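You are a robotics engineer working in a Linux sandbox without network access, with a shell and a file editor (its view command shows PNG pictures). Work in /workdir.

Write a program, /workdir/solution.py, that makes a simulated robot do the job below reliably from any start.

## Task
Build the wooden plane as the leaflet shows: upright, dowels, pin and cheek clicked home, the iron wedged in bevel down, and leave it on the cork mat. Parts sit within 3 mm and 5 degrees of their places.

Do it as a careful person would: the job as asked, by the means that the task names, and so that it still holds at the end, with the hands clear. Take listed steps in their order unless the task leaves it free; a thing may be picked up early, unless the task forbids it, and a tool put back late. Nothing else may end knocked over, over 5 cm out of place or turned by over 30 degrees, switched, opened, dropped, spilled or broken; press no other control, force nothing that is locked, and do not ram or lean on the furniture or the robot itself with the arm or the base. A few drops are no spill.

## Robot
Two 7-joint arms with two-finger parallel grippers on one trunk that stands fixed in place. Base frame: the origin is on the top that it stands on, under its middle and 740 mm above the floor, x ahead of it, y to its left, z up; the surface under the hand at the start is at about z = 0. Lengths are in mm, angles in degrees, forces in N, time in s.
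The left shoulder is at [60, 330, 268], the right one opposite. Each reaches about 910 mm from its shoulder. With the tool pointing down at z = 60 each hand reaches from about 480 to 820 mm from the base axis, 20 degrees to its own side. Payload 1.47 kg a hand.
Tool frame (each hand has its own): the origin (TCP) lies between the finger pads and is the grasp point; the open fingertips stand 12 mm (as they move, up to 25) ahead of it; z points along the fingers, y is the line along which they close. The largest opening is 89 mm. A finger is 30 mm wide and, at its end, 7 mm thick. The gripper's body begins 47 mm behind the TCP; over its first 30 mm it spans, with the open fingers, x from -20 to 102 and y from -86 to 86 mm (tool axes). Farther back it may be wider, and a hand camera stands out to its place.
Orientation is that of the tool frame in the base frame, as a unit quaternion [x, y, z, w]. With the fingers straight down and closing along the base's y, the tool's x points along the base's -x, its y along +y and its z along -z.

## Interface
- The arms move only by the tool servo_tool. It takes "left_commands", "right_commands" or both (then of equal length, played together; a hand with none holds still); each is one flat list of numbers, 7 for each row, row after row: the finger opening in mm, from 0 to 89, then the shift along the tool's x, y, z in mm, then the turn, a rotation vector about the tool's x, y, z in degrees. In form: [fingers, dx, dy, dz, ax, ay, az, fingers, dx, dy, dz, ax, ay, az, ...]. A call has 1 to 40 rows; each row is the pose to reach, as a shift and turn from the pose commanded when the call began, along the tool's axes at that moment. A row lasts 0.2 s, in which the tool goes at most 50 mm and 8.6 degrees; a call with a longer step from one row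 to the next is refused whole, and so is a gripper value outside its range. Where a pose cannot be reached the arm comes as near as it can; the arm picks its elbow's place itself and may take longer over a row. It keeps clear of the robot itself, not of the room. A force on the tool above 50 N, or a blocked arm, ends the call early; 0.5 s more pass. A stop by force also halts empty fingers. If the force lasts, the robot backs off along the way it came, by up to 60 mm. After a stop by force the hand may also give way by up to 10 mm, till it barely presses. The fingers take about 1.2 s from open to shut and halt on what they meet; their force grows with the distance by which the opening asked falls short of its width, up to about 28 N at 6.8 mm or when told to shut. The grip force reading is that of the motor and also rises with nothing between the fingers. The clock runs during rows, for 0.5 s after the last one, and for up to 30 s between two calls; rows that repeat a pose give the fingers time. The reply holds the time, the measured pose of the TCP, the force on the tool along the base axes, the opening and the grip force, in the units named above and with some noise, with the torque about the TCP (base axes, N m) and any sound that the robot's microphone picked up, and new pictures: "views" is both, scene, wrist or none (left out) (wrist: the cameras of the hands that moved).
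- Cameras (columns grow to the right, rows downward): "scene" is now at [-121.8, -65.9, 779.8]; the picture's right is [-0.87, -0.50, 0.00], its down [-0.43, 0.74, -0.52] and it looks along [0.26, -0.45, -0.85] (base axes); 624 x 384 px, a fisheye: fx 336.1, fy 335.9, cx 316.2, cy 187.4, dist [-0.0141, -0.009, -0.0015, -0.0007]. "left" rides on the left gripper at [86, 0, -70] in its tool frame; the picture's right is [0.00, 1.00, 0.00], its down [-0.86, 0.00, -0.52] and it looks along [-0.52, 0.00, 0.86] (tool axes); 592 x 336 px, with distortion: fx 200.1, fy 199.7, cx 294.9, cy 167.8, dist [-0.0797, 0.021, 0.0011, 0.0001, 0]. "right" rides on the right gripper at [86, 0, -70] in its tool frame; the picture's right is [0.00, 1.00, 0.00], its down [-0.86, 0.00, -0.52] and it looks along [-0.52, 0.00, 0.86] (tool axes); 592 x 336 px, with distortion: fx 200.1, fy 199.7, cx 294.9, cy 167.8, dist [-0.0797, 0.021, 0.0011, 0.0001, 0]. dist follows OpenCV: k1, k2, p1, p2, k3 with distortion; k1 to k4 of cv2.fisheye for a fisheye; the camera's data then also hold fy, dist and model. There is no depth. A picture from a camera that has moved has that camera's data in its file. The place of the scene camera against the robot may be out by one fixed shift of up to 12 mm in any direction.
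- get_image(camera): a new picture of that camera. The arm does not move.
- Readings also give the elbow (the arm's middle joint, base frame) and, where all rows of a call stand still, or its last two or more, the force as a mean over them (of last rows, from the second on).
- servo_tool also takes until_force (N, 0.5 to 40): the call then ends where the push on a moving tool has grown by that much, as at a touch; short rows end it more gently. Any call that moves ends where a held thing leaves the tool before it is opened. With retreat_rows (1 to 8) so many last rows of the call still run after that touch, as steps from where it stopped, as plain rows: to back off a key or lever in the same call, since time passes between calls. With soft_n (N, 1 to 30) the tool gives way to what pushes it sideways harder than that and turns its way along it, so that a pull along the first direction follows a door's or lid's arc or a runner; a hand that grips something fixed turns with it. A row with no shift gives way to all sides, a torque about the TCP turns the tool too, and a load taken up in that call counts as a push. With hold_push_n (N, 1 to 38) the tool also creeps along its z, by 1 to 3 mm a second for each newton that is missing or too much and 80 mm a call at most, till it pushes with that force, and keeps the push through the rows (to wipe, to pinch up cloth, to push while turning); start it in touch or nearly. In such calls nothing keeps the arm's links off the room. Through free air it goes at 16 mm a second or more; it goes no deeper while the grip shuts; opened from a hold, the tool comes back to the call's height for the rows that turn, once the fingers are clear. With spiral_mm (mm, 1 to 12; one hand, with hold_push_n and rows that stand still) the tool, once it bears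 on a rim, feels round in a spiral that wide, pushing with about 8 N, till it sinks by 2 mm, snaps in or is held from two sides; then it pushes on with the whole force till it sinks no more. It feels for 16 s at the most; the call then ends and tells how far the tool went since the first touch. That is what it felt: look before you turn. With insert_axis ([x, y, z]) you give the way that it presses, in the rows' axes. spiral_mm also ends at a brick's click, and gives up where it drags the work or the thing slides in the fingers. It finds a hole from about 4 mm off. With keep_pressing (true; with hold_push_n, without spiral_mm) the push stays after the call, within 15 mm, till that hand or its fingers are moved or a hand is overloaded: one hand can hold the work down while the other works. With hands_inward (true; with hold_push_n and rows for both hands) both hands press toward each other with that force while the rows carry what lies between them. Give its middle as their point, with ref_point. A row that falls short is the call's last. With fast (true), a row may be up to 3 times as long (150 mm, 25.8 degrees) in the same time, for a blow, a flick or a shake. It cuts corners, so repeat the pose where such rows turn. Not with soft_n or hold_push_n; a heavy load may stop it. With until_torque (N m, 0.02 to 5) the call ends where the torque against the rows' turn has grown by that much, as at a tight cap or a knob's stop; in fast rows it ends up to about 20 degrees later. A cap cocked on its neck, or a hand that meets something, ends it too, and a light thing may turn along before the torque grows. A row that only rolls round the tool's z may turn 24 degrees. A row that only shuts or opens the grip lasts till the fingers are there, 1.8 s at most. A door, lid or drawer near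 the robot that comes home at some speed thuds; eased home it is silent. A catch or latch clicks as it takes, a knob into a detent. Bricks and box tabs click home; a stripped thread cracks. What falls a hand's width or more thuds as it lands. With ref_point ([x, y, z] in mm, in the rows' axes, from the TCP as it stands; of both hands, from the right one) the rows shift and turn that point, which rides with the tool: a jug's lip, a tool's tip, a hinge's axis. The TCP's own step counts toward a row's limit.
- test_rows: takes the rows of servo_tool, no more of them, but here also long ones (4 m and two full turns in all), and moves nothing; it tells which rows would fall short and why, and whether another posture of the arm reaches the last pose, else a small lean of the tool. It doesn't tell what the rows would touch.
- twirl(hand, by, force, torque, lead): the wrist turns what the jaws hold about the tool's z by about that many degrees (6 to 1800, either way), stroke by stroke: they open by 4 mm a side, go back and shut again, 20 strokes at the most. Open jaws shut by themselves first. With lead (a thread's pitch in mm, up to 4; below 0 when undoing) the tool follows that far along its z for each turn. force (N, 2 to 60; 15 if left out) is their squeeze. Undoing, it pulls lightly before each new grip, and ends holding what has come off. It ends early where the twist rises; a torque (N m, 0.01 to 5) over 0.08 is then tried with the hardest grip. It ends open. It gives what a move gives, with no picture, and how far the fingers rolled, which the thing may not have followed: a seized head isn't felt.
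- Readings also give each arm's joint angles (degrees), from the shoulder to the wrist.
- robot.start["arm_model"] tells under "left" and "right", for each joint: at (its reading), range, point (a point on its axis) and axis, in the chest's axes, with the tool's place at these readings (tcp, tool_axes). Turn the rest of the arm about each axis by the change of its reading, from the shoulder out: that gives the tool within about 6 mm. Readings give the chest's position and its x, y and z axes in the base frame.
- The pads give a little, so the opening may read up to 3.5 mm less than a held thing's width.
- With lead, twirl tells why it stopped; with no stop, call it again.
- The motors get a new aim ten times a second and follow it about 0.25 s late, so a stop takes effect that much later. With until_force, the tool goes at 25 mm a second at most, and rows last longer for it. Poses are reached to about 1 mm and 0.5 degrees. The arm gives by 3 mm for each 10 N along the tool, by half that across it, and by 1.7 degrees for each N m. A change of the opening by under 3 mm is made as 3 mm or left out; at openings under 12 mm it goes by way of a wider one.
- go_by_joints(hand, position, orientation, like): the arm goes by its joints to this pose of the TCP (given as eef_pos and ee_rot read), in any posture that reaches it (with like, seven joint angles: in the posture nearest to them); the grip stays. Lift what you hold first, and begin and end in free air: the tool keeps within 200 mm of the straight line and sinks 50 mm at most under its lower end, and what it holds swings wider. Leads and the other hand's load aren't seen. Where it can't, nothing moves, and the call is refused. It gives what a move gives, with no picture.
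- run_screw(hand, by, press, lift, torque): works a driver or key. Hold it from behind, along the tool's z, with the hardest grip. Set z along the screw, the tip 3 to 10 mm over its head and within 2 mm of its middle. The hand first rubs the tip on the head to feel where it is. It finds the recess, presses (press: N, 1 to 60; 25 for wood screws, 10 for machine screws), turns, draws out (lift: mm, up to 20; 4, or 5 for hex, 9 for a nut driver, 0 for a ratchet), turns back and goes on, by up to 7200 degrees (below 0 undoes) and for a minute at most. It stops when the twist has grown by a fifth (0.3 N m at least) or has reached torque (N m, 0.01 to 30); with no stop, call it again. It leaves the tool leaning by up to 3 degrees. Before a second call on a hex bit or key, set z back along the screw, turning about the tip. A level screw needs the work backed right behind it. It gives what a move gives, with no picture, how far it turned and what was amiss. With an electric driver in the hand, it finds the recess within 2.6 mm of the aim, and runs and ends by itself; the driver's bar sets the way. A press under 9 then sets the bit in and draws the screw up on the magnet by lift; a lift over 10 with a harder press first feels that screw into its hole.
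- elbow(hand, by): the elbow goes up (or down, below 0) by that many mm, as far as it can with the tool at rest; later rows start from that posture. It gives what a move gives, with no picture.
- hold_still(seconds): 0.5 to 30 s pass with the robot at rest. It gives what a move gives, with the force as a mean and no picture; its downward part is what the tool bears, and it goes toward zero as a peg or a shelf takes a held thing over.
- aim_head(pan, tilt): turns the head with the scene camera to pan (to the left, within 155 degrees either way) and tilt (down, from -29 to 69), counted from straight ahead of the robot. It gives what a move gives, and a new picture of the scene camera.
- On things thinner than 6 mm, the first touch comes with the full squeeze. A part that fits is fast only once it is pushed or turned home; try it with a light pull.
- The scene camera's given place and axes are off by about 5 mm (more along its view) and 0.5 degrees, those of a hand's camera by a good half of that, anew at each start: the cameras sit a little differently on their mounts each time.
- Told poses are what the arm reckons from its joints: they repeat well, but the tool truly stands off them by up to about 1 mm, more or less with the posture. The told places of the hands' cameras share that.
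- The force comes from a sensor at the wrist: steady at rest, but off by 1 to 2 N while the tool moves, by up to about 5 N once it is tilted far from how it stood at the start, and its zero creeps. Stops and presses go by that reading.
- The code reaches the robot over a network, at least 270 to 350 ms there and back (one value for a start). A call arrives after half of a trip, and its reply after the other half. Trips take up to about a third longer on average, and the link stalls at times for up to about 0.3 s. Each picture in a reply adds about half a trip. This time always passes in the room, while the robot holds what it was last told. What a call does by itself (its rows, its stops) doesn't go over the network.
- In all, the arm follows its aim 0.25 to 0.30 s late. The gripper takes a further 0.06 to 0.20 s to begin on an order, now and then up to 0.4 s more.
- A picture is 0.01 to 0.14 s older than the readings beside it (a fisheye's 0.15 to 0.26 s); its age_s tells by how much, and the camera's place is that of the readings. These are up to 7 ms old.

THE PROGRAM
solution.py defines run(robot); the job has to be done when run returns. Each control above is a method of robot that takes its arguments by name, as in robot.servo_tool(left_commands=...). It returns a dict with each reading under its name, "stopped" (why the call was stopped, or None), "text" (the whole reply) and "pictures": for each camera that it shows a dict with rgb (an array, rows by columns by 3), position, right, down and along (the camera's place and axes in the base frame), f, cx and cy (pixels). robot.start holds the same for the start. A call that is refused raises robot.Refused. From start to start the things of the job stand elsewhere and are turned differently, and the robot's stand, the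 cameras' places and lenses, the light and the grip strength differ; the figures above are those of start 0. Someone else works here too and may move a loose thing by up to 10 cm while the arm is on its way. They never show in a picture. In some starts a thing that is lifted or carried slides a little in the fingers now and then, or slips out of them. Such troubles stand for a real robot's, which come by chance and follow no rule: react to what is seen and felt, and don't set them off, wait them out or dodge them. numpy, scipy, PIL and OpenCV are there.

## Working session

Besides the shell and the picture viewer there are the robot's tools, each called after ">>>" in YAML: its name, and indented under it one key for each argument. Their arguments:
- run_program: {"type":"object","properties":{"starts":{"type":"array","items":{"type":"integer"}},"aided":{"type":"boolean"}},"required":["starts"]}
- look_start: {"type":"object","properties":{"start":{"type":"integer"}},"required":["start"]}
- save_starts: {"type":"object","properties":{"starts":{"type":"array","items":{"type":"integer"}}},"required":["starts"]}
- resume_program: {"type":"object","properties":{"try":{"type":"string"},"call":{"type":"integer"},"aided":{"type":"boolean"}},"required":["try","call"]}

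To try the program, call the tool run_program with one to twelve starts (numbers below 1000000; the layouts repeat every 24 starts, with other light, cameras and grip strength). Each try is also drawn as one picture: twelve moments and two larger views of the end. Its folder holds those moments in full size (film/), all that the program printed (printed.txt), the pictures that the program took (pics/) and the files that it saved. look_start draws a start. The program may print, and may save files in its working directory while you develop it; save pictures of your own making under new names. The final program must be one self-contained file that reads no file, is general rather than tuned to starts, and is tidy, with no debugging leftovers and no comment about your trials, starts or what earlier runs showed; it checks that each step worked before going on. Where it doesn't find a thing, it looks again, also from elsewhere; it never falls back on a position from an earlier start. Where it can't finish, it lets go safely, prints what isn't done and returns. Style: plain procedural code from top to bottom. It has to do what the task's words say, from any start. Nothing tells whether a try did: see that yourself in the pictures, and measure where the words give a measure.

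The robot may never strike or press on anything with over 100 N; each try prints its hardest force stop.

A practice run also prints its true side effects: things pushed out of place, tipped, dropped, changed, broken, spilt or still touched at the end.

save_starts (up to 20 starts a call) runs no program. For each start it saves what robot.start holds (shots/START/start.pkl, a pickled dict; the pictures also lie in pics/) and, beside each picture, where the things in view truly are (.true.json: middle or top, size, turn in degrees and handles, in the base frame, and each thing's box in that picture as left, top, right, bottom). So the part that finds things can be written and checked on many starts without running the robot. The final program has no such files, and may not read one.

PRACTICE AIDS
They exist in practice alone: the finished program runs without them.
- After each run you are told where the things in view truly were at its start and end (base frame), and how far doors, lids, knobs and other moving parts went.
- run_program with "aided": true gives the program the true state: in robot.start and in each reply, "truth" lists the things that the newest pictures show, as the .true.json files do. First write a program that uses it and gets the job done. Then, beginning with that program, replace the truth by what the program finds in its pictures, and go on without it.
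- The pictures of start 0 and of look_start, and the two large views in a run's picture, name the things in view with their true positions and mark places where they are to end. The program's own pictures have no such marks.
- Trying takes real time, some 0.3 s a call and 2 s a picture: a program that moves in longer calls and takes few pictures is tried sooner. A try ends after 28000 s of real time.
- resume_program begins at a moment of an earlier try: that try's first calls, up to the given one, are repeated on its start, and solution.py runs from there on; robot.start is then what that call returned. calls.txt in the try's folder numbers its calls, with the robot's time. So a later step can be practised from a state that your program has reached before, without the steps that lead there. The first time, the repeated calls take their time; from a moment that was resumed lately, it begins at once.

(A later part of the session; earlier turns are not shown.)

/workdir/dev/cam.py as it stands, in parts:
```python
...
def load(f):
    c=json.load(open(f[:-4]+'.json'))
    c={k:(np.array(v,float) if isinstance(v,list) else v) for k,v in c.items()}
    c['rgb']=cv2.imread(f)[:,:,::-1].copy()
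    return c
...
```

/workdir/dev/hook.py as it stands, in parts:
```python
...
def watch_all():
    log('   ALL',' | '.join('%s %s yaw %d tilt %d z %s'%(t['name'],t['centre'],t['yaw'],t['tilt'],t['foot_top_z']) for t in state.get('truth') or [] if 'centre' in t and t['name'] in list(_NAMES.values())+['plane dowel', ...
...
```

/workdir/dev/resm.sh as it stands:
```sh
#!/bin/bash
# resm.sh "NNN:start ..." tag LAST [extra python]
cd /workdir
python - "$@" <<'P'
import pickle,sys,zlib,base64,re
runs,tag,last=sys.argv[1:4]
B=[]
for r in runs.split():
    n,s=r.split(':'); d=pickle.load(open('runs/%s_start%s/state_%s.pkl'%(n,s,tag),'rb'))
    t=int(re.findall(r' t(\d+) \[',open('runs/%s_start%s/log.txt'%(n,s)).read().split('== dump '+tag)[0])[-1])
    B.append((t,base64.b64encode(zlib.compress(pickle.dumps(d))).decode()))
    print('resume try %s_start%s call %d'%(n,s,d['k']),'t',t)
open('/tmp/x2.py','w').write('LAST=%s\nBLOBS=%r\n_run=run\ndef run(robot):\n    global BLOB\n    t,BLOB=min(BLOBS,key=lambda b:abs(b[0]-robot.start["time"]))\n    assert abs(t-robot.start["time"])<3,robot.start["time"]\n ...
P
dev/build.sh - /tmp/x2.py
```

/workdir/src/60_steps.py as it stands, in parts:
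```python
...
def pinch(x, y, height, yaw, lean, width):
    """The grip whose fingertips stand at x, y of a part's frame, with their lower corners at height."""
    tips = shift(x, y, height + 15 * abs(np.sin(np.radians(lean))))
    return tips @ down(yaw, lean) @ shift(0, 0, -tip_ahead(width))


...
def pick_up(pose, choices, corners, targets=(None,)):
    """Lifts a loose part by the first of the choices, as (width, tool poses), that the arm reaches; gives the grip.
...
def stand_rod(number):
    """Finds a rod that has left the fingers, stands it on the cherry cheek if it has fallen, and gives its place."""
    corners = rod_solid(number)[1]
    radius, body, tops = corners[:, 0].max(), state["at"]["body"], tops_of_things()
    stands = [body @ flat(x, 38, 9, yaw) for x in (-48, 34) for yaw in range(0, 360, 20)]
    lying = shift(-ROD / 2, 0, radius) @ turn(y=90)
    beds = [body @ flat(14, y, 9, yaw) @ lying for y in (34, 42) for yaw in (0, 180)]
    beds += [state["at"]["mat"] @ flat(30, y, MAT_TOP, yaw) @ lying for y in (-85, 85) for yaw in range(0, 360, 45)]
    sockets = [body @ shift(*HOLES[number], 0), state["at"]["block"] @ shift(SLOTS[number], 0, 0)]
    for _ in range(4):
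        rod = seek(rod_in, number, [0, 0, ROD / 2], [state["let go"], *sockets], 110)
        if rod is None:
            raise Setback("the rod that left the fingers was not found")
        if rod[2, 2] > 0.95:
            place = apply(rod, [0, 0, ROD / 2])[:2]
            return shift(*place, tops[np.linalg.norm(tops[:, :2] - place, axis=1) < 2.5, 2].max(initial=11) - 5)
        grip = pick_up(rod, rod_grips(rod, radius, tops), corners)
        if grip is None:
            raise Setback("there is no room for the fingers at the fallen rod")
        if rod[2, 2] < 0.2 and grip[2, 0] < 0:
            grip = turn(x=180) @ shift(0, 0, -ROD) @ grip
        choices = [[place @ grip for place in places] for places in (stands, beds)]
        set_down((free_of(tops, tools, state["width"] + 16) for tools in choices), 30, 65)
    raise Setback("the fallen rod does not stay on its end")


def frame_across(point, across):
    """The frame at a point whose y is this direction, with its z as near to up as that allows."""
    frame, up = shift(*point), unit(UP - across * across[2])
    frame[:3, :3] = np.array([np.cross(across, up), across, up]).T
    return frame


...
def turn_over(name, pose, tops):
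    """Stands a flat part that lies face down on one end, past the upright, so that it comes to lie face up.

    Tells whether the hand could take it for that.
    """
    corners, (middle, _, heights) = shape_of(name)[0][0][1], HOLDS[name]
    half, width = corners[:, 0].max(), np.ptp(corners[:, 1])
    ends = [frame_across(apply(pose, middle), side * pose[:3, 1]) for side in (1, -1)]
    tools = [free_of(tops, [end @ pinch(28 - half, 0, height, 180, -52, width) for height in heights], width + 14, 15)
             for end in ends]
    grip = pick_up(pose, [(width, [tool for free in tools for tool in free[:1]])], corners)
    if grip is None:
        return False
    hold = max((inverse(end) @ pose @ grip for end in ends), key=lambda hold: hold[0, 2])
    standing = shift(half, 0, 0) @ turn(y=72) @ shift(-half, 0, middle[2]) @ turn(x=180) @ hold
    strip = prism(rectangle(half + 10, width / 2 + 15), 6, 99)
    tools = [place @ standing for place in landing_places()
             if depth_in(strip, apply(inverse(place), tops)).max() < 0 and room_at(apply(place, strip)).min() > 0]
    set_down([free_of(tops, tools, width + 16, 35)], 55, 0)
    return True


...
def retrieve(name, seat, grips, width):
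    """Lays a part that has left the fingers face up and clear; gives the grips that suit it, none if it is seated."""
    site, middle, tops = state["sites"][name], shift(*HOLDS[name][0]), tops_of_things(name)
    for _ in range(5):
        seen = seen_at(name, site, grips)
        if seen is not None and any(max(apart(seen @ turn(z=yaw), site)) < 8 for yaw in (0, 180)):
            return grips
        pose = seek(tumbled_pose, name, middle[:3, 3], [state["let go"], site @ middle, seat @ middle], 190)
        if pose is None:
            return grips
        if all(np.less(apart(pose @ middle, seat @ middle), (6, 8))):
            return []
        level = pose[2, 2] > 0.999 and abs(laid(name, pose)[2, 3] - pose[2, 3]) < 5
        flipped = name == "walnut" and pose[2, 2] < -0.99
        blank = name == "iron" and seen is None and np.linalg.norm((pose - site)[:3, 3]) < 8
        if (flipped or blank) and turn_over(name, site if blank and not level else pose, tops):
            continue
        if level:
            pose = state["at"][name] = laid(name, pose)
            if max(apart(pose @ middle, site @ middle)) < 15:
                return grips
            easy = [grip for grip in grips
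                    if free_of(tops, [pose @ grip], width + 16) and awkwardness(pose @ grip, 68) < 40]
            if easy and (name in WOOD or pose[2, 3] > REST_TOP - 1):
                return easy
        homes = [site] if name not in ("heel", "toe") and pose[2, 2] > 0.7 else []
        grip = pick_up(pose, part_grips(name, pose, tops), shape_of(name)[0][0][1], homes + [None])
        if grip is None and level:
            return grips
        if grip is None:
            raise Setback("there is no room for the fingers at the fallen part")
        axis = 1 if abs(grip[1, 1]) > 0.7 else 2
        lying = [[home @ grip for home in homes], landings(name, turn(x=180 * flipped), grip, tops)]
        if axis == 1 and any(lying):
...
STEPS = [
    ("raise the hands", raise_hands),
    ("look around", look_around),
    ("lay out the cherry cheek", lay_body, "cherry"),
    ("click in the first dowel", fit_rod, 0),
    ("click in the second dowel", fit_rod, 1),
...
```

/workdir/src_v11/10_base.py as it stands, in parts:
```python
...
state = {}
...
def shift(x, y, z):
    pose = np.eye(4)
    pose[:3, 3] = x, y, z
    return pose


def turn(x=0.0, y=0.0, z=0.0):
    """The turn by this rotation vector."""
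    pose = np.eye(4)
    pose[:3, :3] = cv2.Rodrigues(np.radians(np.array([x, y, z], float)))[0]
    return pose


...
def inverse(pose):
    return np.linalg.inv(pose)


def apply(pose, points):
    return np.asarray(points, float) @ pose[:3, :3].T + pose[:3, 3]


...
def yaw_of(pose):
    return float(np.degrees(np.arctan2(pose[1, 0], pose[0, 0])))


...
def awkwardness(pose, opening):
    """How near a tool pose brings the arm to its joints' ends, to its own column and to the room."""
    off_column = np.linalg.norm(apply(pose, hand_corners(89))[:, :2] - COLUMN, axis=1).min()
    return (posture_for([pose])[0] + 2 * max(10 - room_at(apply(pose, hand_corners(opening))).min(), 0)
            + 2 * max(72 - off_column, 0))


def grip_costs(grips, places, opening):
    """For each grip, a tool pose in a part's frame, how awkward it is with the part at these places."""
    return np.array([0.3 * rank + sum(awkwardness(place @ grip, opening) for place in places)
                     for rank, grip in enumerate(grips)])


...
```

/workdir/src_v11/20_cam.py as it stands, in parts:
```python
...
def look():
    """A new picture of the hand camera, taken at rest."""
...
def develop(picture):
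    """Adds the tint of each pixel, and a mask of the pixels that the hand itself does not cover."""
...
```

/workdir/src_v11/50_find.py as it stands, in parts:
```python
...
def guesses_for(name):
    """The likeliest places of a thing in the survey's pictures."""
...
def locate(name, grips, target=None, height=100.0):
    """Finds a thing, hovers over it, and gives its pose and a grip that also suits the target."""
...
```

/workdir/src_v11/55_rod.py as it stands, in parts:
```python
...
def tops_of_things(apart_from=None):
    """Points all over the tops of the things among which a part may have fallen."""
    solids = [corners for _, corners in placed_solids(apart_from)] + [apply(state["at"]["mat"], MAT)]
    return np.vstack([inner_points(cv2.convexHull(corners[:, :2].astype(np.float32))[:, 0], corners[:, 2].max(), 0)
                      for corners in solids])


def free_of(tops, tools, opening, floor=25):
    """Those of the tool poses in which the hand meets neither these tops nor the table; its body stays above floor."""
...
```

```bash
cd /workdir && grep -h TOUCH runs/075_start251/log.txt | cut -c1-170 | head -14; grep -h 'feel<grasp.*TOUCH' runs/0[5-7]*/log.txt | cut -c1-170 | head -20; ls runs/090_start240 runs/090_start240/film
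```

```text
35 feel<bring<lay_body {'until_force': 5} t87 [259.2, -391.6, 32.1] F [0.2, -0.3, 0.5] w 52.1 q 31 -75 -98 160 -56 69 -89 TOUCH 
57 feel<fit_rod {'until_force': 3} t124 [272.4, -405.8, 68.5] F [0.3, -0.2, 0.5] w 8.1 q 31 -69 -77 166 -57 68 -76 TOUCH 
81 feel<fit_rod {'until_force': 3} t170 [256.6, -384.7, 68.9] F [-0.1, -0.2, 0.1] w 8.1 q 27 -72 -75 170 -57 70 -74 TOUCH 
105 feel<fit_rod {'until_force': 3} t216 [260.2, -306.3, 69.2] F [-0.4, -0.2, 0.4] w 8.1 q 58 -46 -47 173 -53 64 -30 TOUCH 
129 feel<fit_rod {'until_force': 3} t261 [270.0, -259.2, 68.5] F [-0.6, 0.0, 0.9] w 8.1 q 70 -35 -46 168 -46 57 -25 TOUCH 
153 feel<fit_rod {'until_force': 3} t307 [281.3, -337.8, 68.8] F [-0.5, 0.0, 0.4] w 9.9 q 56 -47 -54 170 -59 64 -35 TOUCH 
160 feel<fit_rod {'until_force': 24} t319 [271.6, -336.5, 62.8] F [-0.8, 0.0, 0.8] w 9.9 q 54 -47 -54 173 -59 63 -35 TOUCH {'heard': 'snap'}
188 feel<lower_wood<fit_wood {'until_force': 8} t368 [263.3, -270.9, 60.5] F [-0.3, 0.1, 0.8] w 52.1 q 70 -24 -40 166 -42 58 -21 TOUCH 
222 feel<lower_wood<fit_wood {'until_force': 8} t434 [261.6, -394.4, 57.5] F [-0.4, 0.3, 0.6] w 52.1 q 5 -37 -42 175 -24 41 81 TOUCH 
242 feel<grasp<lower_wood {'until_force': 8} t468 [57.5, -588.9, 27.9] F [0.0, 0.6, 2.4] w 67.6 q -22 -59 -85 164 -77 62 33 TOUCH 
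276 feel<feed<lower_wood {'until_force': 5} t520 [262.2, -350.3, 87.2] F [-1.0, -0.2, -0.6] w 52.4 q 10 -49 -41 176 -20 51 87 TOUCH 
308 feel<bring<set_upright {'until_force': 5} t585 [254.1, -296.2, 46.5] F [-0.8, -1.3, 2.0] w 58.0 q 12 -14 25 168 -28 50 150 TOUCH 
337 feel<feed<feed_blade {'until_force': 5} t632 [258.5, -241.9, 147.2] F [-0.1, 0.4, 0.7] w 38.1 q 33 -84 -75 175 -33 66 -70 TOUCH 
339 feel<feed<feed_blade {'until_force': 5} t636 [259.3, -241.6, 146.9] F [0.0, -0.7, 0.2] w 38.1 q 33 -84 -75 175 -33 65 -70 TOUCH 
234 feel<grasp<grasp {'until_force': 8} t462 [323.0, -381.4, 65.4] F [-0.5, 0.0, -0.7] w 53.7 q 52 -88 -93 146 -52 80 -49 TOUCH 
101 feel<grasp<grasp {'until_force': 8} t225 [350.3, -336.1, 59.9] F [0.0, 0.1, -0.3] w 21.6 q 4 -14 -5 164 -3 29 102 TOUCH 
121 feel<grasp<grasp {'until_force': 8} t276 [347.6, -345.7, 32.4] F [0.0, 0.4, 0.0] w 21.6 q 71 -54 -86 159 -73 57 -30 TOUCH 
106 feel<grasp<grasp {'until_force': 8} t242 [261.9, -375.9, 38.1] F [0.1, 0.0, 0.3] w 22.0 q 28 -45 -63 177 -60 47 64 TOUCH 
31 feel<grasp<grasp {'until_force': 8} t80 [207.2, -399.8, 36.5] F [0.1, -0.1, 1.5] w 68.1 q 15 -67 -86 170 -56 70 -101 TOUCH 
277 feel<grasp<grasp {'until_force': 8} t589 [280.9, -356.4, 41.0] F [-0.2, 0.7, 0.5] w 23.7 q 27 -34 -59 174 -31 35 90 TOUCH 
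622 feel<grasp<grasp {'until_force': 8} t1340 [297.8, -558.9, 38.8] F [0.3, 0.8, 0.9] w 52.0 q 13 -5 -59 157 -10 25 74 TOUCH 
652 feel<grasp<grasp {'until_force': 8} t1415 [295.4, -565.1, 42.3] F [0.0, 0.2, 0.7] w 52.0 q 40 -29 -97 148 -23 40 73 TOUCH 
683 feel<grasp<grasp {'until_force': 8} t1489 [293.8, -583.5, 35.3] F [1.0, 0.6, 0.6] w 52.0 q 45 -66 -91 143 -73 76 -65 TOUCH 
714 feel<grasp<grasp {'until_force': 8} t1567 [297.7, -558.1, 38.5] F [0.6, 0.4, 0.7] w 52.0 q 40 -70 -88 150 -78 73 -61 TOUCH 
744 feel<grasp<grasp {'until_force': 8} t1646 [291.6, -585.1, 35.3] F [0.8, 1.0, 1.3] w 52.0 q 55 -14 -104 148 -28 36 84 TOUCH 
31 feel<grasp<grasp {'until_force': 8} t77 [206.4, -392.7, 36.4] F [0.2, -0.3, 2.1] w 67.9 q 9 -68 -86 173 -57 69 -95 TOUCH 
165 feel<grasp<grasp {'until_force': 8} t333 [308.9, -236.8, 29.3] F [0.6, 0.4, 1.1] w 21.2 q 91 -78 -87 162 -84 80 -87 TOUCH 
108 feel<grasp<grasp {'until_force': 8} t233 [257.5, -339.9, 41.0] F [0.0, -0.2, 0.6] w 22.1 q 51 -38 -65 168 -45 54 30 TOUCH 
645 feel<grasp<grasp {'until_force': 8} t1463 [321.1, -461.0, 26.7] F [-0.2, 0.2, 1.2] w 52.1 q 8 -7 -38 164 -12 21 64 TOUCH 
31 feel<grasp<grasp {'until_force': 8} t78 [203.5, -390.8, 36.2] F [0.4, -0.2, 1.1] w 68.0 q 15 -71 -87 171 -58 74 -100 TOUCH 
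384 feel<grasp<grasp {'until_force': 8} t835 [276.9, -339.3, 41.7] F [-0.8, -0.4, 0.2] w 24.0 q 78 -43 -77 160 -56 70 9 TOUCH 
796 feel<grasp<grasp {'until_force': 8} t1724 [322.2, -295.0, 70.5] F [-0.8, -0.6, 1.6] w 54.0 q 62 -43 -64 165 -52 50 -43 TOUCH {'stops so far': 1}
826 feel<grasp<grasp {'until_force': 8} t1791 [322.8, -294.8, 36.1] F [-0.7, -1.0, 0.3] w 54.0 q 69 -35 -75 165 -58 40 -40 TOUCH {'stops so far': 1}
850 feel<grasp<grasp {'until_force': 8} t1848 [323.5, -312.9, 30.1] F [-1.0, -0.9, 0.3] w 52.0 q 81 -22 -73 162 -58 47 -28 TOUCH {'stops so far': 1}
runs/090_start240:
calls.txt
film
film.png
log.txt
p067.pkl
p068.pkl
p069.pkl
p070.pkl
p071.pkl
p072.pkl
p073.pkl
p074.pkl
p075.pkl
pics
printed.txt
solution.py
state_13.pkl
state_set13_0.pkl

runs/090_start240/film:
00_0s.png
01_41s.png
02_82s.png
03_113s.png
04_146s.png
05_185s.png
06_259s.png
07_329s.png
08_410s.png
09_512s.png
10_708s.png
11_817s.png
```

```bash
cd /workdir && python - <<'E'
f='src/60_steps.py'; s=open(f).read()
old=s[s.index('    half, width = corners[:, 0].max(), np.ptp(corners[:, 1])\n'):s.index('    if grip is None:\n        return False')]
new='''    half, width, tops = corners[:, 0].max(), np.ptp(corners[:, 1]), tops * [1, 1, 1.5]
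    ends = [frame_across(apply(pose, middle), side * pose[:3, 1]) for side in (1, -1)]
    tools = [free_of(tops, [end @ pinch(28 - half, 0, height, 180, -52, width) for height in heights], width + 14, 15)
             for end in ends]
    easy = [free[0] for free in tools if free and awkwardness(free[0], width + 14) < 25]
    grip = pick_up(pose, [(width, easy)], corners)
'''
s=s.replace(old,new)
s=s.replace('''tops_of_things(name)
    for _ in range(5):
        seen = seen_at''','''tops_of_things(name)
    blank = False
    for _ in range(6):
        seen = seen_at''')
s=s.replace('''        blank = name == "iron" and seen is None and np.linalg.norm((pose - site)[:3, 3]) < 8
        if (flipped or blank) and turn_over(name, site if blank and not level else pose, tops):
            continue
        if level:
''','''        blank = blank or (name == "iron" and seen is None and np.linalg.norm((pose - site)[:3, 3]) < 8)
        if (flipped or blank) and turn_over(name, pose, tops):
            blank = False
            continue
        if level and not blank:
''')
s=s.replace('''and pose[2, 2] > 0.7 else []''','''and pose[2, 2] > 0.7 and not blank else []''')
open(f,'w').write(s)
E
cat > /tmp/flip.py <<'E'
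_fi=fit_iron; _sd=stamp_darkness; _to=turn_over
def stamp_darkness(picture,pose):
    return 0.0 if state.get('pretend') else _sd(picture,pose)
def turn_over(name,pose,tops):
    ok=_to(name,pose,tops); log('==== FLIP',ok)
    if ok: state['pretend']=False; look(); watch_all()
    return ok
def fit_iron2():
    if 'pretend' not in state:
        grips = [pinch(-45, 0, -3.5, 180, -15, 38), pinch(-53, 0, -3, 0, 0, 38), pinch(-53, 0, -5, 0, -15, 38)]
        source,grip=locate('iron',grips,None,80)
        state['sites']['iron']=source; state['pretend']=True; state['let go']=source
    _fi()
STEPS[14]=(STEPS[14][0],fit_iron2)
E
dev/resm.sh "075:240 075:241 075:250 075:251" 12 13 "$(cat /tmp/flip.py)"
```

```text
resume try 075_start240 call 369 t 703
resume try 075_start241 call 353 t 711
resume try 075_start250 call 307 t 610
resume try 075_start251 call 316 t 593
```

>>> resume_program:
  try: "075_start240"
  call: 369
  aided: true

```text
start 240: the program ran to its end; ended at 3289 s after 1073 calls; force stops 0; side effects: none; picture: runs/091_start240/film.png
truly, at the start (base frame, mm): cork mat top [165.0, -330.0, 4.0], turned -90.0 degrees; cherry plane cheek middle [193.0, -329.0, 9.0], turned -100.0 degrees; heel block middle [172.0, -112.0, 20.0], turned -115.0 degrees; toe block middle [80.0, -119.0, 20.0], turned -89.0 degrees; thick plane iron middle [243.0, -558.0, 18.0], turned -104.0 degrees; plane wedge middle [175.0, -542.0, 21.0], turned -104.0 degrees; plane dowel middle [280.0, -76.0, 36.0], turned -89.0 degrees; plane dowel middle [281.0, -144.0, 36.0], turned -89.0 degrees; plane dowel middle [281.0, -178.0, 36.0], turned -89.0 degrees; brass cross pin middle [280.0, -110.0, 36.0], turned -89.0 degrees; walnut plane cheek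 middle [22.0, -527.0, 5.0], turned -72.0 degrees; dowel block middle [280.0, -110.0, 12.0], turned -89.0 degrees; wooden plane leaflet middle [440.0, -332.0, 133.0], turned -97.0 degrees; raised panel middle [225.0, 108.0, 9.0], turned -90.0 degrees; ribbed rest middle [209.0, -550.0, 8.0], turned -104.0 degrees; raised panel middle [225.0, 200.0, 9.0], turned -90.0 degrees
truly, at the end (base frame, mm): cork mat top [165.0, -330.0, 4.0], turned -90.0 degrees; cherry plane cheek middle [278.0, -331.0, 30.0], turned -90.0 degrees; heel block middle [253.0, -293.0, 30.0], turned -90.0 degrees; toe block middle [253.0, -392.0, 30.0], turned -90.0 degrees; thick plane iron middle [171.0, -117.0, 2.0], turned 1.0 degrees; plane dowel middle [252.0, -259.0, 28.0], turned -90.0 degrees; plane dowel middle [252.0, -305.0, 20.0], turned -90.0 degrees; plane dowel middle [252.0, -385.0, 18.0], turned -90.0 degrees; brass cross pin middle [252.0, -337.0, 39.0], turned -90.0 degrees; walnut plane cheek middle [229.0, -331.0, 30.0], turned -90.0 degrees; dowel block middle [280.0, -110.0, 12.0], turned -90.0 degrees; turned door knob middle [65.0, 86.0, 32.0], turned -90.0 degrees; raised panel middle [225.0, 108.0, 9.0], turned -90.0 degrees; peg block middle [65.0, 145.0, 13.0], turned -90.0 degrees; wooden plane leaflet middle [440.0, -332.0, 133.0], turned -97.0 degrees; raised panel middle [225.0, 200.0, 9.0], turned -90.0 degrees
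```

```bash
cd /workdir && grep -E '====|costs|tumbled|level|ALL|set_down|grasp|DROP' runs/091_start240/log.txt | cut -c1-200 | head -90
```

```text
==== STEP 13 put in the iron
   costs [0.3  0.65 1.03]
   costs [0.]
   costs [1.82 0.74 3.84]
   costs [0.3  0.65 1.03]
      tumbled iron [ 242.97 -560.2    20.08] yaw 75 tilt 1 share 0.98 ERR [ 0.45 -0.52] 179.5
      level [ 243.1  -558.35   16.  ] 0.97
   costs []
   costs []
==== FLIP False
   costs [ 0.16  0.68  0.75  1.29  1.37  1.87  1.94  2.5   2.71  3.15  3.3   5.98  3.92  4.35  4.49  4.59  5.03 10.09  5.64  5.79  6.22  6.55  7.02  7.32  9.8   7.91  7.92  8.23 19.64 13.95 26.27 11.9
396 move<grasp<pick_up  t759 [243.3, -558.7, 90.7] F [0.2, 0.3, 0.3] w 51.8 q -7 -28 -48 161 -31 43 76  
397 feel<grasp<pick_up {'until_force': 8} t764 [243.1, -558.5, 35.6] F [0.2, 0.4, 0.1] w 51.8 q 1 -14 -58 163 -28 26 73  
398 set_fingers<grasp<pick_up  t766 [243.2, -558.6, 35.7] F [0.2, 0.2, 0.5] w 38.1 q 1 -14 -58 163 -28 26 73  
   costs []
   costs [ 1.51  1.92  3.82  2.53  2.72  2.91  3.09  3.28  3.48  3.87  4.28  4.69  3.98  4.74  7.43  4.93  5.14  5.35  5.56  5.77  6.02  6.41  6.8   7.19  7.55  7.94 11.06  8.56  8.77  8.98  9.19  9.4
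401 travel<hover_over<set_down  t779 [227.5, -173.7, 159.4] F [0.0, 0.0, -1.1] w 38.1 q 81 -59 -37 165 -32 71 -60  
402 travel<hover_over<set_down  t782 [172.2, -118.3, 97.1] F [-0.2, 0.1, -1.1] w 38.1 q 102 -48 -48 169 -42 55 -87  
404 move<set_down<retrieve  t785 [172.1, -118.3, 40.3] F [-0.1, 0.1, -1.5] w 38.1 q 106 -32 -58 171 -49 36 -85  
405 feel<set_down<retrieve {'until_force': 3} t788 [172.4, -118.0, 24.7] F [-0.2, -0.1, 1.1] w 38.1 q 109 -25 -62 172 -49 29 -85 TOUCH 
406 release<set_down<retrieve  t789 [172.4, -118.0, 24.7] F [-0.1, 0.1, 0.7] w 38.1 q 109 -25 -62 172 -49 29 -85  
407 set_fingers<release<set_down  t791 [172.4, -118.0, 24.7] F [-0.1, 0.3, 0.3] w 54.1 q 109 -25 -62 172 -49 29 -85  
408 release<set_down<retrieve  t793 [172.5, -118.2, 89.7] F [0.1, 0.0, 0.2] w 54.1 q 101 -46 -48 170 -42 52 -87  
409 move<set_down<retrieve  t794 [172.7, -118.0, 90.5] F [-0.1, -0.1, -0.1] w 54.1 q 101 -46 -48 169 -42 53 -87  
   costs [0.3  0.65 1.03]
      tumbled iron [ 170.36 -117.88    4.02] yaw -1 tilt 4 share 0.99 ERR [0.11 0.26] 178.9
      level [ 172.03 -118.13    0.  ] 1.00
   costs [0.]
424 move<grasp<pick_up  t835 [119.5, -117.3, 82.4] F [-0.1, 0.1, 0.4] w 51.8 q 60 -25 61 169 -29 52 139  
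425 feel<grasp<pick_up {'until_force': 8} t840 [119.7, -116.9, 26.9] F [-0.2, 0.3, 0.3] w 51.8 q 18 -19 101 166 -39 43 154  
426 set_fingers<grasp<pick_up  t842 [119.8, -117.0, 26.9] F [0.1, 0.0, 0.5] w 38.1 q 18 -19 101 166 -39 43 154  
   costs [  0.09  98.15 367.24    inf   1.27   1.55   1.83   2.1    2.43   9.4   50.25   3.34 254.71  12.42   4.29   4.5    4.83   5.16   6.07  25.96 295.78  98.11   7.82   6.98   7.26   7.54   7.81  
429 travel<hover_over<set_down  t850 [154.2, -88.4, 228.5] F [-0.2, 0.2, 0.3] w 25.9 q 97 -48 -23 152 -17 73 13 stopped in row 16 : the held thing left the tool; the commanded pose is now the measured
   DROPPED [154.2 -88.4 228.5]
==== SETBACK the part slipped out of the fingers
   ALL thick plane iron [96.0, -160.0, 4.0] yaw -134 tilt 2 z [0.0, 9.0] | dowel block [280.0, -110.0, 12.0] yaw -90 tilt 0 z [0.0, 24.0]
   costs [0.]
   costs [1.79 0.74 3.84]
   costs [0.3  0.65 1.03]
      tumbled iron [  93.86 -160.05    5.88] yaw 45 tilt 2 share 0.98 ERR [-0.99  1.19] 179.1
      level [  94.98 -158.87    4.  ] 0.97
      tumbled iron [  96.88 -158.51    6.54] yaw -135 tilt 5 share 0.96 ERR [-0.51  0.33] -1.0
      level [  95.36 -160.02    4.  ] 0.97
   costs [ 26.44  27.21   8.31   8.77  57.82  59.67   6.34   6.82    inf   4.87  85.29   6.53    inf   8.24  47.82   8.07   5.07    inf   5.66  87.95   9.08    inf   6.85  50.34    inf  16.63    inf  
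463 move<grasp<pick_up  t934 [100.8, -155.4, 79.8] F [-0.1, 0.2, 0.4] w 51.8 q 127 -65 -69 166 -47 77 -115  
464 feel<grasp<pick_up {'until_force': 8} t939 [101.0, -155.1, 26.6] F [0.0, 0.2, 1.2] w 51.8 q 133 -58 -84 168 -58 66 -114 TOUCH 
465 set_fingers<grasp<pick_up  t941 [101.7, -154.5, 28.2] F [0.2, -0.3, 6.2] w 38.1 q 132 -59 -84 168 -58 67 -114  
   costs [0.]
468 travel<hover_over<set_down  t954 [297.1, -461.3, 177.5] F [0.0, 0.4, -1.1] w 38.1 q 1 -59 -25 169 -39 57 53  
469 travel<hover_over<set_down  t956 [244.9, -551.6, 120.3] F [-0.1, 0.4, -1.3] w 38.1 q -17 -35 -26 166 -44 47 96  
471 move<set_down<retrieve  t959 [244.2, -551.2, 63.0] F [-0.3, 0.3, -1.0] w 38.1 q -20 -20 -28 168 -54 31 104  
472 feel<set_down<retrieve {'until_force': 3} t962 [244.5, -551.4, 43.3] F [-0.2, 0.3, 0.6] w 38.1 q -21 -14 -28 168 -58 25 109 TOUCH 
473 release<set_down<retrieve  t964 [244.5, -551.4, 43.3] F [0.0, 0.0, 0.5] w 38.1 q -21 -14 -28 168 -58 25 109  
474 set_fingers<release<set_down  t965 [244.6, -551.4, 43.3] F [-0.2, 0.2, 0.2] w 54.4 q -21 -14 -28 167 -58 26 108  
475 release<set_down<retrieve  t968 [244.3, -551.4, 107.8] F [0.1, 0.4, 0.2] w 54.4 q -18 -32 -25 167 -45 44 97  
476 move<set_down<retrieve  t969 [244.3, -551.4, 108.8] F [-0.2, 0.1, 0.1] w 54.4 q -18 -32 -25 167 -45 44 97  
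   costs [0.3  0.65 1.03]
      tumbled iron [ 241.84 -560.25   19.72] yaw 74 tilt 1 share 0.98 ERR [0.34 0.43] 179.7
      level [ 242.05 -558.47   16.  ] 0.98
   costs []
   costs []
==== FLIP False
   costs [ 0.38  0.45  0.99  1.07  1.57  1.64  2.2   2.41  2.85  3.    4.8   3.62  4.04  4.2   4.29  4.73  9.57  5.34  5.5   5.92  6.24  6.72  7.02  9.27  7.61  7.62  7.93 18.73 11.85 26.01 11.67]
490 move<grasp<pick_up  t994 [241.9, -558.2, 91.6] F [0.0, 0.5, 0.3] w 51.8 q 22 -71 -74 156 -68 79 -75  
491 feel<grasp<pick_up {'until_force': 8} t999 [242.1, -558.7, 36.8] F [-0.1, 0.1, 0.6] w 51.8 q 25 -70 -86 157 -79 73 -72  
492 set_fingers<grasp<pick_up  t1001 [242.1, -558.8, 36.9] F [0.0, 0.2, 0.9] w 38.1 q 25 -70 -86 157 -79 73 -72  
   costs []
   costs [ 1.34  1.56  1.78  2.16  2.53  2.9   3.26  3.64  5.62  4.25  4.47  4.7   3.76  3.97  4.22  4.61  5.    5.39  5.78  6.56  9.23  6.73  6.94  7.15  7.39  7.6   7.81  8.18  8.57  8.97  9.35  9.7
495 travel<hover_over<set_down  t1012 [173.1, -118.8, 98.4] F [0.3, 0.1, -1.0] w 38.1 q 74 -37 -16 171 -13 45 71  
497 move<set_down<retrieve  t1015 [173.1, -119.4, 41.2] F [-0.2, 0.3, -1.0] w 38.1 q 74 -22 -17 174 -14 27 71  
498 feel<set_down<retrieve {'until_force': 3} t1018 [172.7, -118.0, 24.7] F [-0.3, 0.9, 0.4] w 38.1 q 74 -16 -17 175 -13 21 70 TOUCH 
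499 release<set_down<retrieve  t1019 [172.7, -118.1, 24.7] F [0.0, 1.0, 0.7] w 38.1 q 74 -16 -17 175 -13 21 70  
500 set_fingers<release<set_down  t1021 [172.7, -118.1, 24.7] F [-0.1, 0.4, 0.4] w 54.1 q 74 -16 -17 175 -13 21 70  
501 release<set_down<retrieve  t1023 [172.9, -118.4, 89.5] F [-0.1, 0.3, 0.5] w 54.1 q 73 -35 -14 172 -12 42 70  
502 move<set_down<retrieve  t1024 [172.9, -118.4, 90.7] F [-0.2, 0.4, 0.3] w 54.1 q 73 -35 -14 172 -12 42 70  
   costs [0.3  0.65 1.03]
      tumbled iron [ 174.29 -118.29    5.22] yaw 178 tilt 7 share 0.97 ERR [-0.44  1.01] -1.1
      level [ 172.44 -118.63    0.  ] 1.00
   costs []
   costs []
==== FLIP False
   costs [ 1.42  1.9   0.77  1.27  4.09  4.52  1.96  2.48  4.76  3.15  4.27  3.75  6.74  4.34  4.54  4.96  4.89  7.25  5.49  6.83  6.1   9.2   6.68  7.1   7.64 10.75  8.24 11.14  8.85 11.68  9.44 11.8
516 move<grasp<pick_up  t1059 [198.7, -119.8, 75.3] F [-0.3, 0.5, 0.5] w 51.8 q 76 -29 -24 170 -18 38 70  
517 feel<grasp<pick_up {'until_force': 8} t1064 [198.4, -118.9, 23.2] F [-0.2, 0.4, 1.5] w 51.8 q 77 -13 -26 172 -16 20 68 TOUCH 
518 set_fingers<grasp<pick_up  t1066 [198.9, -118.4, 24.8] F [-1.1, -0.7, 6.8] w 38.1 q 77 -14 -26 172 -17 21 69  
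   costs []
   costs [ 3.02  3.82  4.96  4.57  4.23  2.77  1.97  2.19  2.41  2.78  4.56 15.78  3.96  6.02  7.29  6.01  4.95  5.2   5.58  5.97  6.34  6.74  9.83  7.35  7.55  7.76  7.97  8.19  8.4   8.78  9.16  9.5
521 travel<hover_over<set_down  t1072 [200.0, -118.5, 101.6] F [-0.2, 0.2, -0.9] w 38.1 q 75 -34 -22 168 -17 45 69  
523 move<set_down<retrieve  t1075 [200.1, -118.7, 44.2] F [-0.4, 0.3, -0.8] w 38.1 q 75 -20 -24 171 -17 27 68  
524 feel<set_down<retrieve {'until_force': 3} t1078 [200.1, -117.4, 24.8] F [-0.1, 0.6, 0.4] w 38.1 q 77 -13 -25 172 -16 21 67 TOUCH 
```

```bash
cd /workdir && grep -E '====|tumbled|ALL|DROP|turn_over' runs/091_start240/log.txt | cut -c1-170 | sed -n 14,100p; grep -E '^42[4-9] ' runs/091_start240/log.txt | cut -c1-200; grep -c DROPPED runs/075_start240/log.txt
```

```text
==== FLIP False
      tumbled iron [ 177.01 -117.45    4.36] yaw 179 tilt 5 share 0.98 ERR [0.28 0.78] -1.0
==== FLIP False
      tumbled iron [ 115.92 -267.97   42.56] yaw 45 tilt 50 share 0.47 ERR [ -57.26 -148.04] -134.4
      tumbled iron [ 333.06 -470.43   25.66] yaw 82 tilt 78 share 0.69 ERR [ 160.23 -350.94] -97.5
      tumbled iron [ 179.67 -116.75    4.14] yaw 179 tilt 5 share 0.99 ERR [2.94 1.09] -1.0
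      tumbled iron [ 173.27 -117.91    3.85] yaw 0 tilt 4 share 1.00 ERR [0.02 0.24] 179.1
==== FLIP False
      tumbled iron [ 173.17 -118.24    4.77] yaw 0 tilt 5 share 0.99 ERR [-0.07  0.94] 179.4
==== FLIP False
==== SETBACK the fallen part does not come to lie face up
   ALL thick plane iron [175.0, -117.0, 2.0] yaw -180 tilt 0 z [0.0, 4.0] | dowel block [280.0, -110.0, 12.0] yaw -90 tilt 0 z [0.0, 24.0]
      tumbled iron [ 176.79 -117.02    4.4 ] yaw 179 tilt 7 share 0.98 ERR [0.05 0.26] -0.6
      tumbled iron [ 244.43 -556.96   19.68] yaw -105 tilt 0 share 0.99 ERR [-0.03  0.36] -0.3
==== FLIP False
      tumbled iron [ 170.8  -115.92    3.97] yaw 0 tilt 5 share 0.99 ERR [-0.46  1.26] 179.5
==== FLIP False
      tumbled iron [ 171.2  -116.57    5.05] yaw 0 tilt 7 share 0.97 ERR [-0.06  0.73] 178.8
==== FLIP False
      tumbled iron [ 168.63 -119.23    3.67] yaw 0 tilt 4 share 0.99 ERR [-0.61 -0.08] 179.0
==== FLIP False
      tumbled iron [ 168.42 -117.37    4.22] yaw 0 tilt 4 share 0.99 ERR [0.17 0.79] 179.3
==== FLIP False
==== SETBACK the fallen part does not come to lie face up
   ALL thick plane iron [170.0, -118.0, 2.0] yaw -179 tilt 0 z [0.0, 4.0]
      tumbled iron [ 171.92 -118.54    3.58] yaw -179 tilt 3 share 0.99 ERR [ 0.17 -0.43] -0.7
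      tumbled iron [ 242.11 -560.13   19.64] yaw 74 tilt 0 share 0.99 ERR [-0.41  0.55] 178.9
==== FLIP False
      tumbled iron [ 170.95 -117.74    4.65] yaw 0 tilt 6 share 0.98 ERR [-0.3   0.47] -0.6
==== FLIP False
      tumbled iron [ 170.37 -117.72    5.6 ] yaw 0 tilt 8 share 0.96 ERR [0.12 0.58] -0.8
==== FLIP False
   DROPPED [ 146.8 -118.3  109.9]
==== SETBACK the part slipped out of the fingers
   ALL thick plane iron [170.0, -119.0, 2.0] yaw 11 tilt 0 z [0.0, 4.0]
      tumbled iron [ 167.73 -119.77    5.19] yaw 9 tilt 8 share 0.96 ERR [-0.58 -0.18] -1.1
      tumbled iron [ 241.67 -558.41   20.27] yaw -105 tilt 0 share 0.99 ERR [ 0.24 -0.12] -0.3
==== FLIP False
      tumbled iron [ 173.57 -117.71    3.56] yaw 178 tilt 4 share 1.00 ERR [-0.17  0.48] -1.0
==== FLIP False
      tumbled iron [ 172.81 -116.5     3.66] yaw -179 tilt 5 share 0.99 ERR [ 0.06 -0.31] 179.4
==== FLIP False
      tumbled iron [ 173.   -116.2     3.08] yaw 149 tilt 3 share 0.99 ERR [0.56 0.78] 179.5
==== FLIP False
   DROPPED [ 173.6 -116.7  103. ]
==== SETBACK the part slipped out of the fingers
   ALL thick plane iron [170.0, -116.0, 2.0] yaw 156 tilt 0 z [0.0, 4.0] | dowel block [280.0, -110.0, 12.0] yaw -90 tilt 0 z [0.0, 24.0]
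      tumbled iron [ 168.54 -115.05    3.3 ] yaw -24 tilt 4 share 0.99 ERR [0.19 0.37] 179.3
   DROPPED [ 170.1 -115.8   73.8]
==== SETBACK the part slipped out of the fingers
   ALL thick plane iron [170.0, -117.0, 2.0] yaw 156 tilt 0 z [0.0, 4.0] | dowel block [280.0, -110.0, 12.0] yaw -90 tilt 0 z [0.0, 24.0]
      tumbled iron [ 171.33 -117.39    2.89] yaw 154 tilt 3 share 1.00 ERR [-0.2   0.47] -1.1
      tumbled iron [ 242.02 -559.96   19.72] yaw 74 tilt 0 share 1.00 ERR [-0.5  -0.28] 178.8
==== FLIP False
      tumbled iron [ 171.35 -117.88    4.45] yaw -1 tilt 6 share 0.99 ERR [0.1 1.3] -1.1
==== FLIP False
      tumbled iron [ 169.57 -116.53    3.62] yaw -29 tilt 4 share 1.00 ERR [ 0.16 -0.25] 179.1
==== FLIP False
      tumbled iron [ 173.71 -116.16    4.78] yaw 179 tilt 6 share 0.98 ERR [-0.03  1.09] 179.1
==== FLIP False
      tumbled iron [ 171.12 -117.47    3.41] yaw -29 tilt 3 share 1.00 ERR [-0.31  0.78] -0.8
==== FLIP False
==== SETBACK the fallen part does not come to lie face up
   ALL thick plane iron [172.0, -118.0, 2.0] yaw 180 tilt 0 z [0.0, 4.0] | dowel block [280.0, -110.0, 12.0] yaw -90 tilt 0 z [0.0, 24.0]
      tumbled iron [ 170.58 -116.58    3.86] yaw 0 tilt 4 share 1.00 ERR [0.32 1.54] 179.0
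      tumbled iron [ 243.15 -559.96   19.89] yaw 74 tilt 0 share 0.98 ERR [-0.39 -0.28] -0.4
==== FLIP False
      tumbled iron [ 169.68 -117.34    4.58] yaw 0 tilt 5 share 0.99 ERR [0.43 0.83] 179.3
==== FLIP False
      tumbled iron [ 169.52 -117.33    4.37] yaw 0 tilt 5 share 0.99 ERR [0.27 0.84] -0.4
==== FLIP False
      tumbled iron [ 173.84 -119.38    4.5 ] yaw 178 tilt 7 share 0.97 ERR [ 0.1  -0.07] 179.4
==== FLIP False
      tumbled iron [ 169.74 -116.06    3.4 ] yaw -30 tilt 3 share 1.00 ERR [0.3  1.16] -0.4
==== FLIP False
==== SETBACK the fallen part does not come to lie face up
   ALL thick plane iron [171.0, -117.0, 2.0] yaw 1 tilt 0 z [0.0, 4.0] | dowel block [280.0, -110.0, 12.0] yaw -90 tilt 0 z [0.0, 24.0]
==== FAILED Traceback (most recent call last):
424 move<grasp<pick_up  t835 [119.5, -117.3, 82.4] F [-0.1, 0.1, 0.4] w 51.8 q 60 -25 61 169 -29 52 139  
425 feel<grasp<pick_up {'until_force': 8} t840 [119.7, -116.9, 26.9] F [-0.2, 0.3, 0.3] w 51.8 q 18 -19 101 166 -39 43 154  
426 set_fingers<grasp<pick_up  t842 [119.8, -117.0, 26.9] F [0.1, 0.0, 0.5] w 38.1 q 18 -19 101 166 -39 43 154  
427 move<pick_up<turn_over  t845 [120.0, -117.6, 111.9] F [0.0, 0.2, -1.0] w 38.1 q 68 -33 54 169 -23 57 130  
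428 test right hand would fall short: row 1 (row 1: the arm would meet the robot's body; short by 44.0 mm and 136.0 degrees; another posture of the arm reaches the last pose)
429 travel<hover_over<set_down  t850 [154.2, -88.4, 228.5] F [-0.2, 0.2, 0.3] w 25.9 q 97 -48 -23 152 -17 73 13 stopped in row 16 : the held thing left the tool; the commanded pose is now the measured
1
```

```bash
cd /workdir && python - <<'E'
f='src/60_steps.py'; s=open(f).read()
s=s.replace("pinch(28 - half, 0, height, 180, -52, width)","pinch(25 - half, 0, height, 180, -35, width)")
s=s.replace("turn(y=72) @ shift(-half","turn(y=78) @ shift(-half")
s=s.replace('''    blank = False
    for _ in range(6):
        seen = seen_at''','''    for _ in range(5):
        seen = seen_at''')
s=s.replace('''        blank = blank or (name == "iron" and seen is None and np.linalg.norm((pose - site)[:3, 3]) < 8)
        if (flipped or blank) and turn_over(name, pose, tops):
            blank = False
            continue
        if level and not blank:
''','''        blank = name == "iron" and seen is None and np.linalg.norm((pose - site)[:3, 3]) < 8
        if (flipped or blank) and turn_over(name, pose, tops):
            continue
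        if level:
''')
s=s.replace('''and pose[2, 2] > 0.7 and not blank else []''','''and pose[2, 2] > 0.7 else []''')
s=s.replace("free_of(tops, tools, width + 16, 35)], 55, 0)","free_of(tops, tools, width + 16)], 55, 0)")
open(f,'w').write(s)
E
cat > /tmp/t.py <<'E'
exec(open('/workdir/dev/off.py').read())
import os
log=lambda *a:None
for s in range(240,252):
    d=pickle.load(open('runs/075_start%d/state_12.pkl'%s,'rb')); state.update(d)
    state['survey']=[develop({**p,'rgb':p['rgb'].astype(np.float32)}) for p in state['survey']]
    pose=guesses_for('iron')[0]
    def pick_up(pose,choices,corners):
        w,tools=choices[0]; print(s,pose[:2,3].round(),round(yaw_of(pose)),'picks',[(t[:3,3].round(),round(awkwardness(t,52))) for t in tools],end=' ')
        if not tools: print(); return None
        grip=inverse(pose)@tools[0]; state['held']={'corners':apply(inverse(grip),corners)}; return grip
    def set_down(ch,back,up):
        c=grip_costs(ch[0],[np.eye(4)],68); k=np.argsort(c)[:3]
        print('sets',len(c),[(ch[0][i][:3,3].round(),ch[0][i][:3,2].round(2),round(c[i])) for i in k[:2]])
    state['held']=None
    turn_over('iron',pose,tops_of_things('iron'))
E
python /tmp/t.py
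```

```text
240 [ 242. -558.] -104 picks [(array([ 254., -509.,   41.]), 0)] sets 43 [(array([ 191., -118.,  106.]), array([ 0.92,  0.  , -0.39]), 0), (array([ 157., -127.,  106.]), array([-0.8 , -0.46, -0.39]), 2)]
241 [ 314. -583.] -104 picks [] 
242 [ 257. -586.] -92 picks [(array([ 259., -536.,   41.]), 0)] sets 41 [(array([ 191., -118.,  106.]), array([ 0.92,  0.  , -0.39]), 0), (array([ 157., -109.,  106.]), array([-0.8 ,  0.46, -0.39]), 1)]
243 [ 262. -568.] -116 picks [(array([ 285., -523.,   41.]), 0)] sets 54 [(array([ 191., -118.,  106.]), array([ 0.92,  0.  , -0.39]), 0), (array([ 157., -109.,  106.]), array([-0.8 ,  0.46, -0.39]), 1)]
244 [ 248. -567.] -72 picks [(array([ 232., -519.,   41.]), 4)] sets 52 [(array([ 191., -118.,  106.]), array([ 0.92,  0.  , -0.39]), 0), (array([ 155., -118.,  106.]), array([-0.92,  0.  , -0.39]), 2)]
245 [ 239. -529.] -76 picks [] 
246 [ 262. -583.] -96 picks [(array([ 268., -532.,   41.]), 0)] sets 20 [(array([ 173., -136.,  106.]), array([ 0.  , -0.92, -0.39]), 0), (array([ 182., -134.,  106.]), array([ 0.46, -0.8 , -0.39]), 1)]
247 [ 278. -598.] -108 picks [(array([ 294., -550.,   41.]), 0)] sets 35 [(array([ 191., -118.,  106.]), array([ 0.92,  0.  , -0.39]), 0), (array([ 164., -134.,  106.]), array([-0.46, -0.8 , -0.39]), 1)]
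248 [ 287. -523.] -88 picks [] 
249 [ 232. -553.] -96 picks [(array([ 237., -502.,   41.]), 3)] sets 44 [(array([ 191., -118.,  106.]), array([ 0.92,  0.  , -0.39]), 0), (array([ 157., -109.,  106.]), array([-0.8 ,  0.46, -0.39]), 1)]
250 [ 332. -571.] -104 picks [] 
251 [ 262. -550.] -88 picks [(array([ 260., -500.,   41.]), 1)] sets 54 [(array([ 191., -118.,  106.]), array([ 0.92,  0.  , -0.39]), 0), (array([ 157., -109.,  106.]), array([-0.8 ,  0.46, -0.39]), 1)]
```

```bash
cd /workdir && python - <<'E'
f='src/60_steps.py'; s=open(f).read()
s=s.replace("half, width, tops = corners[:, 0].max(), np.ptp(corners[:, 1]), tops * [1, 1, 1.5]","half, width = corners[:, 0].max(), np.ptp(corners[:, 1])")
open(f,'w').write(s)
E
python /tmp/t.py | cut -c1-90; echo 'TRIES=3' >> /tmp/flip.py; dev/resm.sh "075:240 075:241 075:250 075:251" 12 13 "$(cat /tmp/flip.py)"
```

```text
240 [ 242. -558.] -104 picks [(array([ 254., -509.,   41.]), 0)] sets 55 [(array([ 191., -
241 [ 314. -583.] -104 picks [] 
242 [ 257. -586.] -92 picks [(array([ 259., -536.,   41.]), 0)] sets 51 [(array([ 191., -1
243 [ 262. -568.] -116 picks [(array([ 285., -523.,   41.]), 0)] sets 71 [(array([ 191., -
244 [ 248. -567.] -72 picks [(array([ 232., -519.,   41.]), 4)] sets 69 [(array([ 191., -1
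245 [ 239. -529.] -76 picks [] 
246 [ 262. -583.] -96 picks [(array([ 268., -532.,   41.]), 0)] sets 29 [(array([ 164., -1
247 [ 278. -598.] -108 picks [(array([ 294., -550.,   41.]), 0)] sets 46 [(array([ 191., -
248 [ 287. -523.] -88 picks [(array([ 285., -472.,   41.]), 0)] sets 52 [(array([ 191., -1
249 [ 232. -553.] -96 picks [(array([ 237., -502.,   41.]), 3)] sets 55 [(array([ 191., -1
250 [ 332. -571.] -104 picks [] 
251 [ 262. -550.] -88 picks [(array([ 260., -500.,   41.]), 1)] sets 69 [(array([ 191., -1
resume try 075_start240 call 369 t 703
resume try 075_start241 call 353 t 711
resume try 075_start250 call 307 t 610
resume try 075_start251 call 316 t 593
```

>>> resume_program:
  try: "075_start251"
  call: 316
  aided: true

```text
start 251: the program ran to its end; ended at 1166 s after 267 calls; force stops 0; side effects: none; picture: runs/092_start251/film.png
truly, at the start (base frame, mm): cork mat top [165.0, -330.0, 4.0], turned -90.0 degrees; cherry plane cheek middle [186.0, -331.0, 9.0], turned -88.0 degrees; heel block middle [166.0, -93.0, 20.0], turned -108.0 degrees; toe block middle [74.0, -80.0, 20.0], turned -77.0 degrees; thick plane iron middle [261.0, -550.0, 18.0], turned -87.0 degrees; plane wedge middle [191.0, -554.0, 21.0], turned -87.0 degrees; plane dowel middle [305.0, -45.0, 36.0], turned -94.0 degrees; plane dowel middle [303.0, -79.0, 36.0], turned -94.0 degrees; plane dowel middle [298.0, -147.0, 36.0], turned -94.0 degrees; plane dowel middle [296.0, -181.0, 36.0], turned -94.0 degrees; brass cross pin middle [301.0, -113.0, 36.0], turned -94.0 degrees; walnut plane cheek middle [57.0, -589.0, 5.0], turned -71.0 degrees; ribbed rest middle [226.0, -552.0, 8.0], turned -87.0 degrees; dowel block middle [301.0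, -113.0, 12.0], turned -94.0 degrees; wooden plane leaflet middle [475.0, -302.0, 133.0], turned -98.0 degrees; raised panel middle [225.0, 108.0, 9.0], turned -90.0 degrees
truly, at the end (base frame, mm): cork mat top [165.0, -330.0, 4.0], turned -90.0 degrees; cherry plane cheek middle [280.0, -332.0, 30.0], turned -90.0 degrees; heel block middle [255.0, -294.0, 30.0], turned -90.0 degrees; toe block middle [255.0, -393.0, 30.0], turned -90.0 degrees; thick plane iron middle [260.0, -552.0, 18.0], turned -88.0 degrees; plane wedge middle [191.0, -554.0, 21.0], turned -87.0 degrees; brass cross pin middle [254.0, -338.0, 39.0], turned -90.0 degrees; walnut plane cheek middle [231.0, -332.0, 30.0], turned -90.0 degrees; ribbed rest middle [226.0, -552.0, 8.0], turned -87.0 degrees; wooden plane leaflet middle [475.0, -302.0, 133.0], turned -98.0 degrees; dowel block middle [299.0, -113.0, 12.0], turned -95.0 degrees; panelled door leaflet middle [479.0, 420.0, 133.0], turned -90.0 degrees; raised panel middle [225.0, 200.0, 9.0], turned -90.0 degrees; raised panel middle [225.0, 108.0, 9.0], turned -90.0 degrees
```

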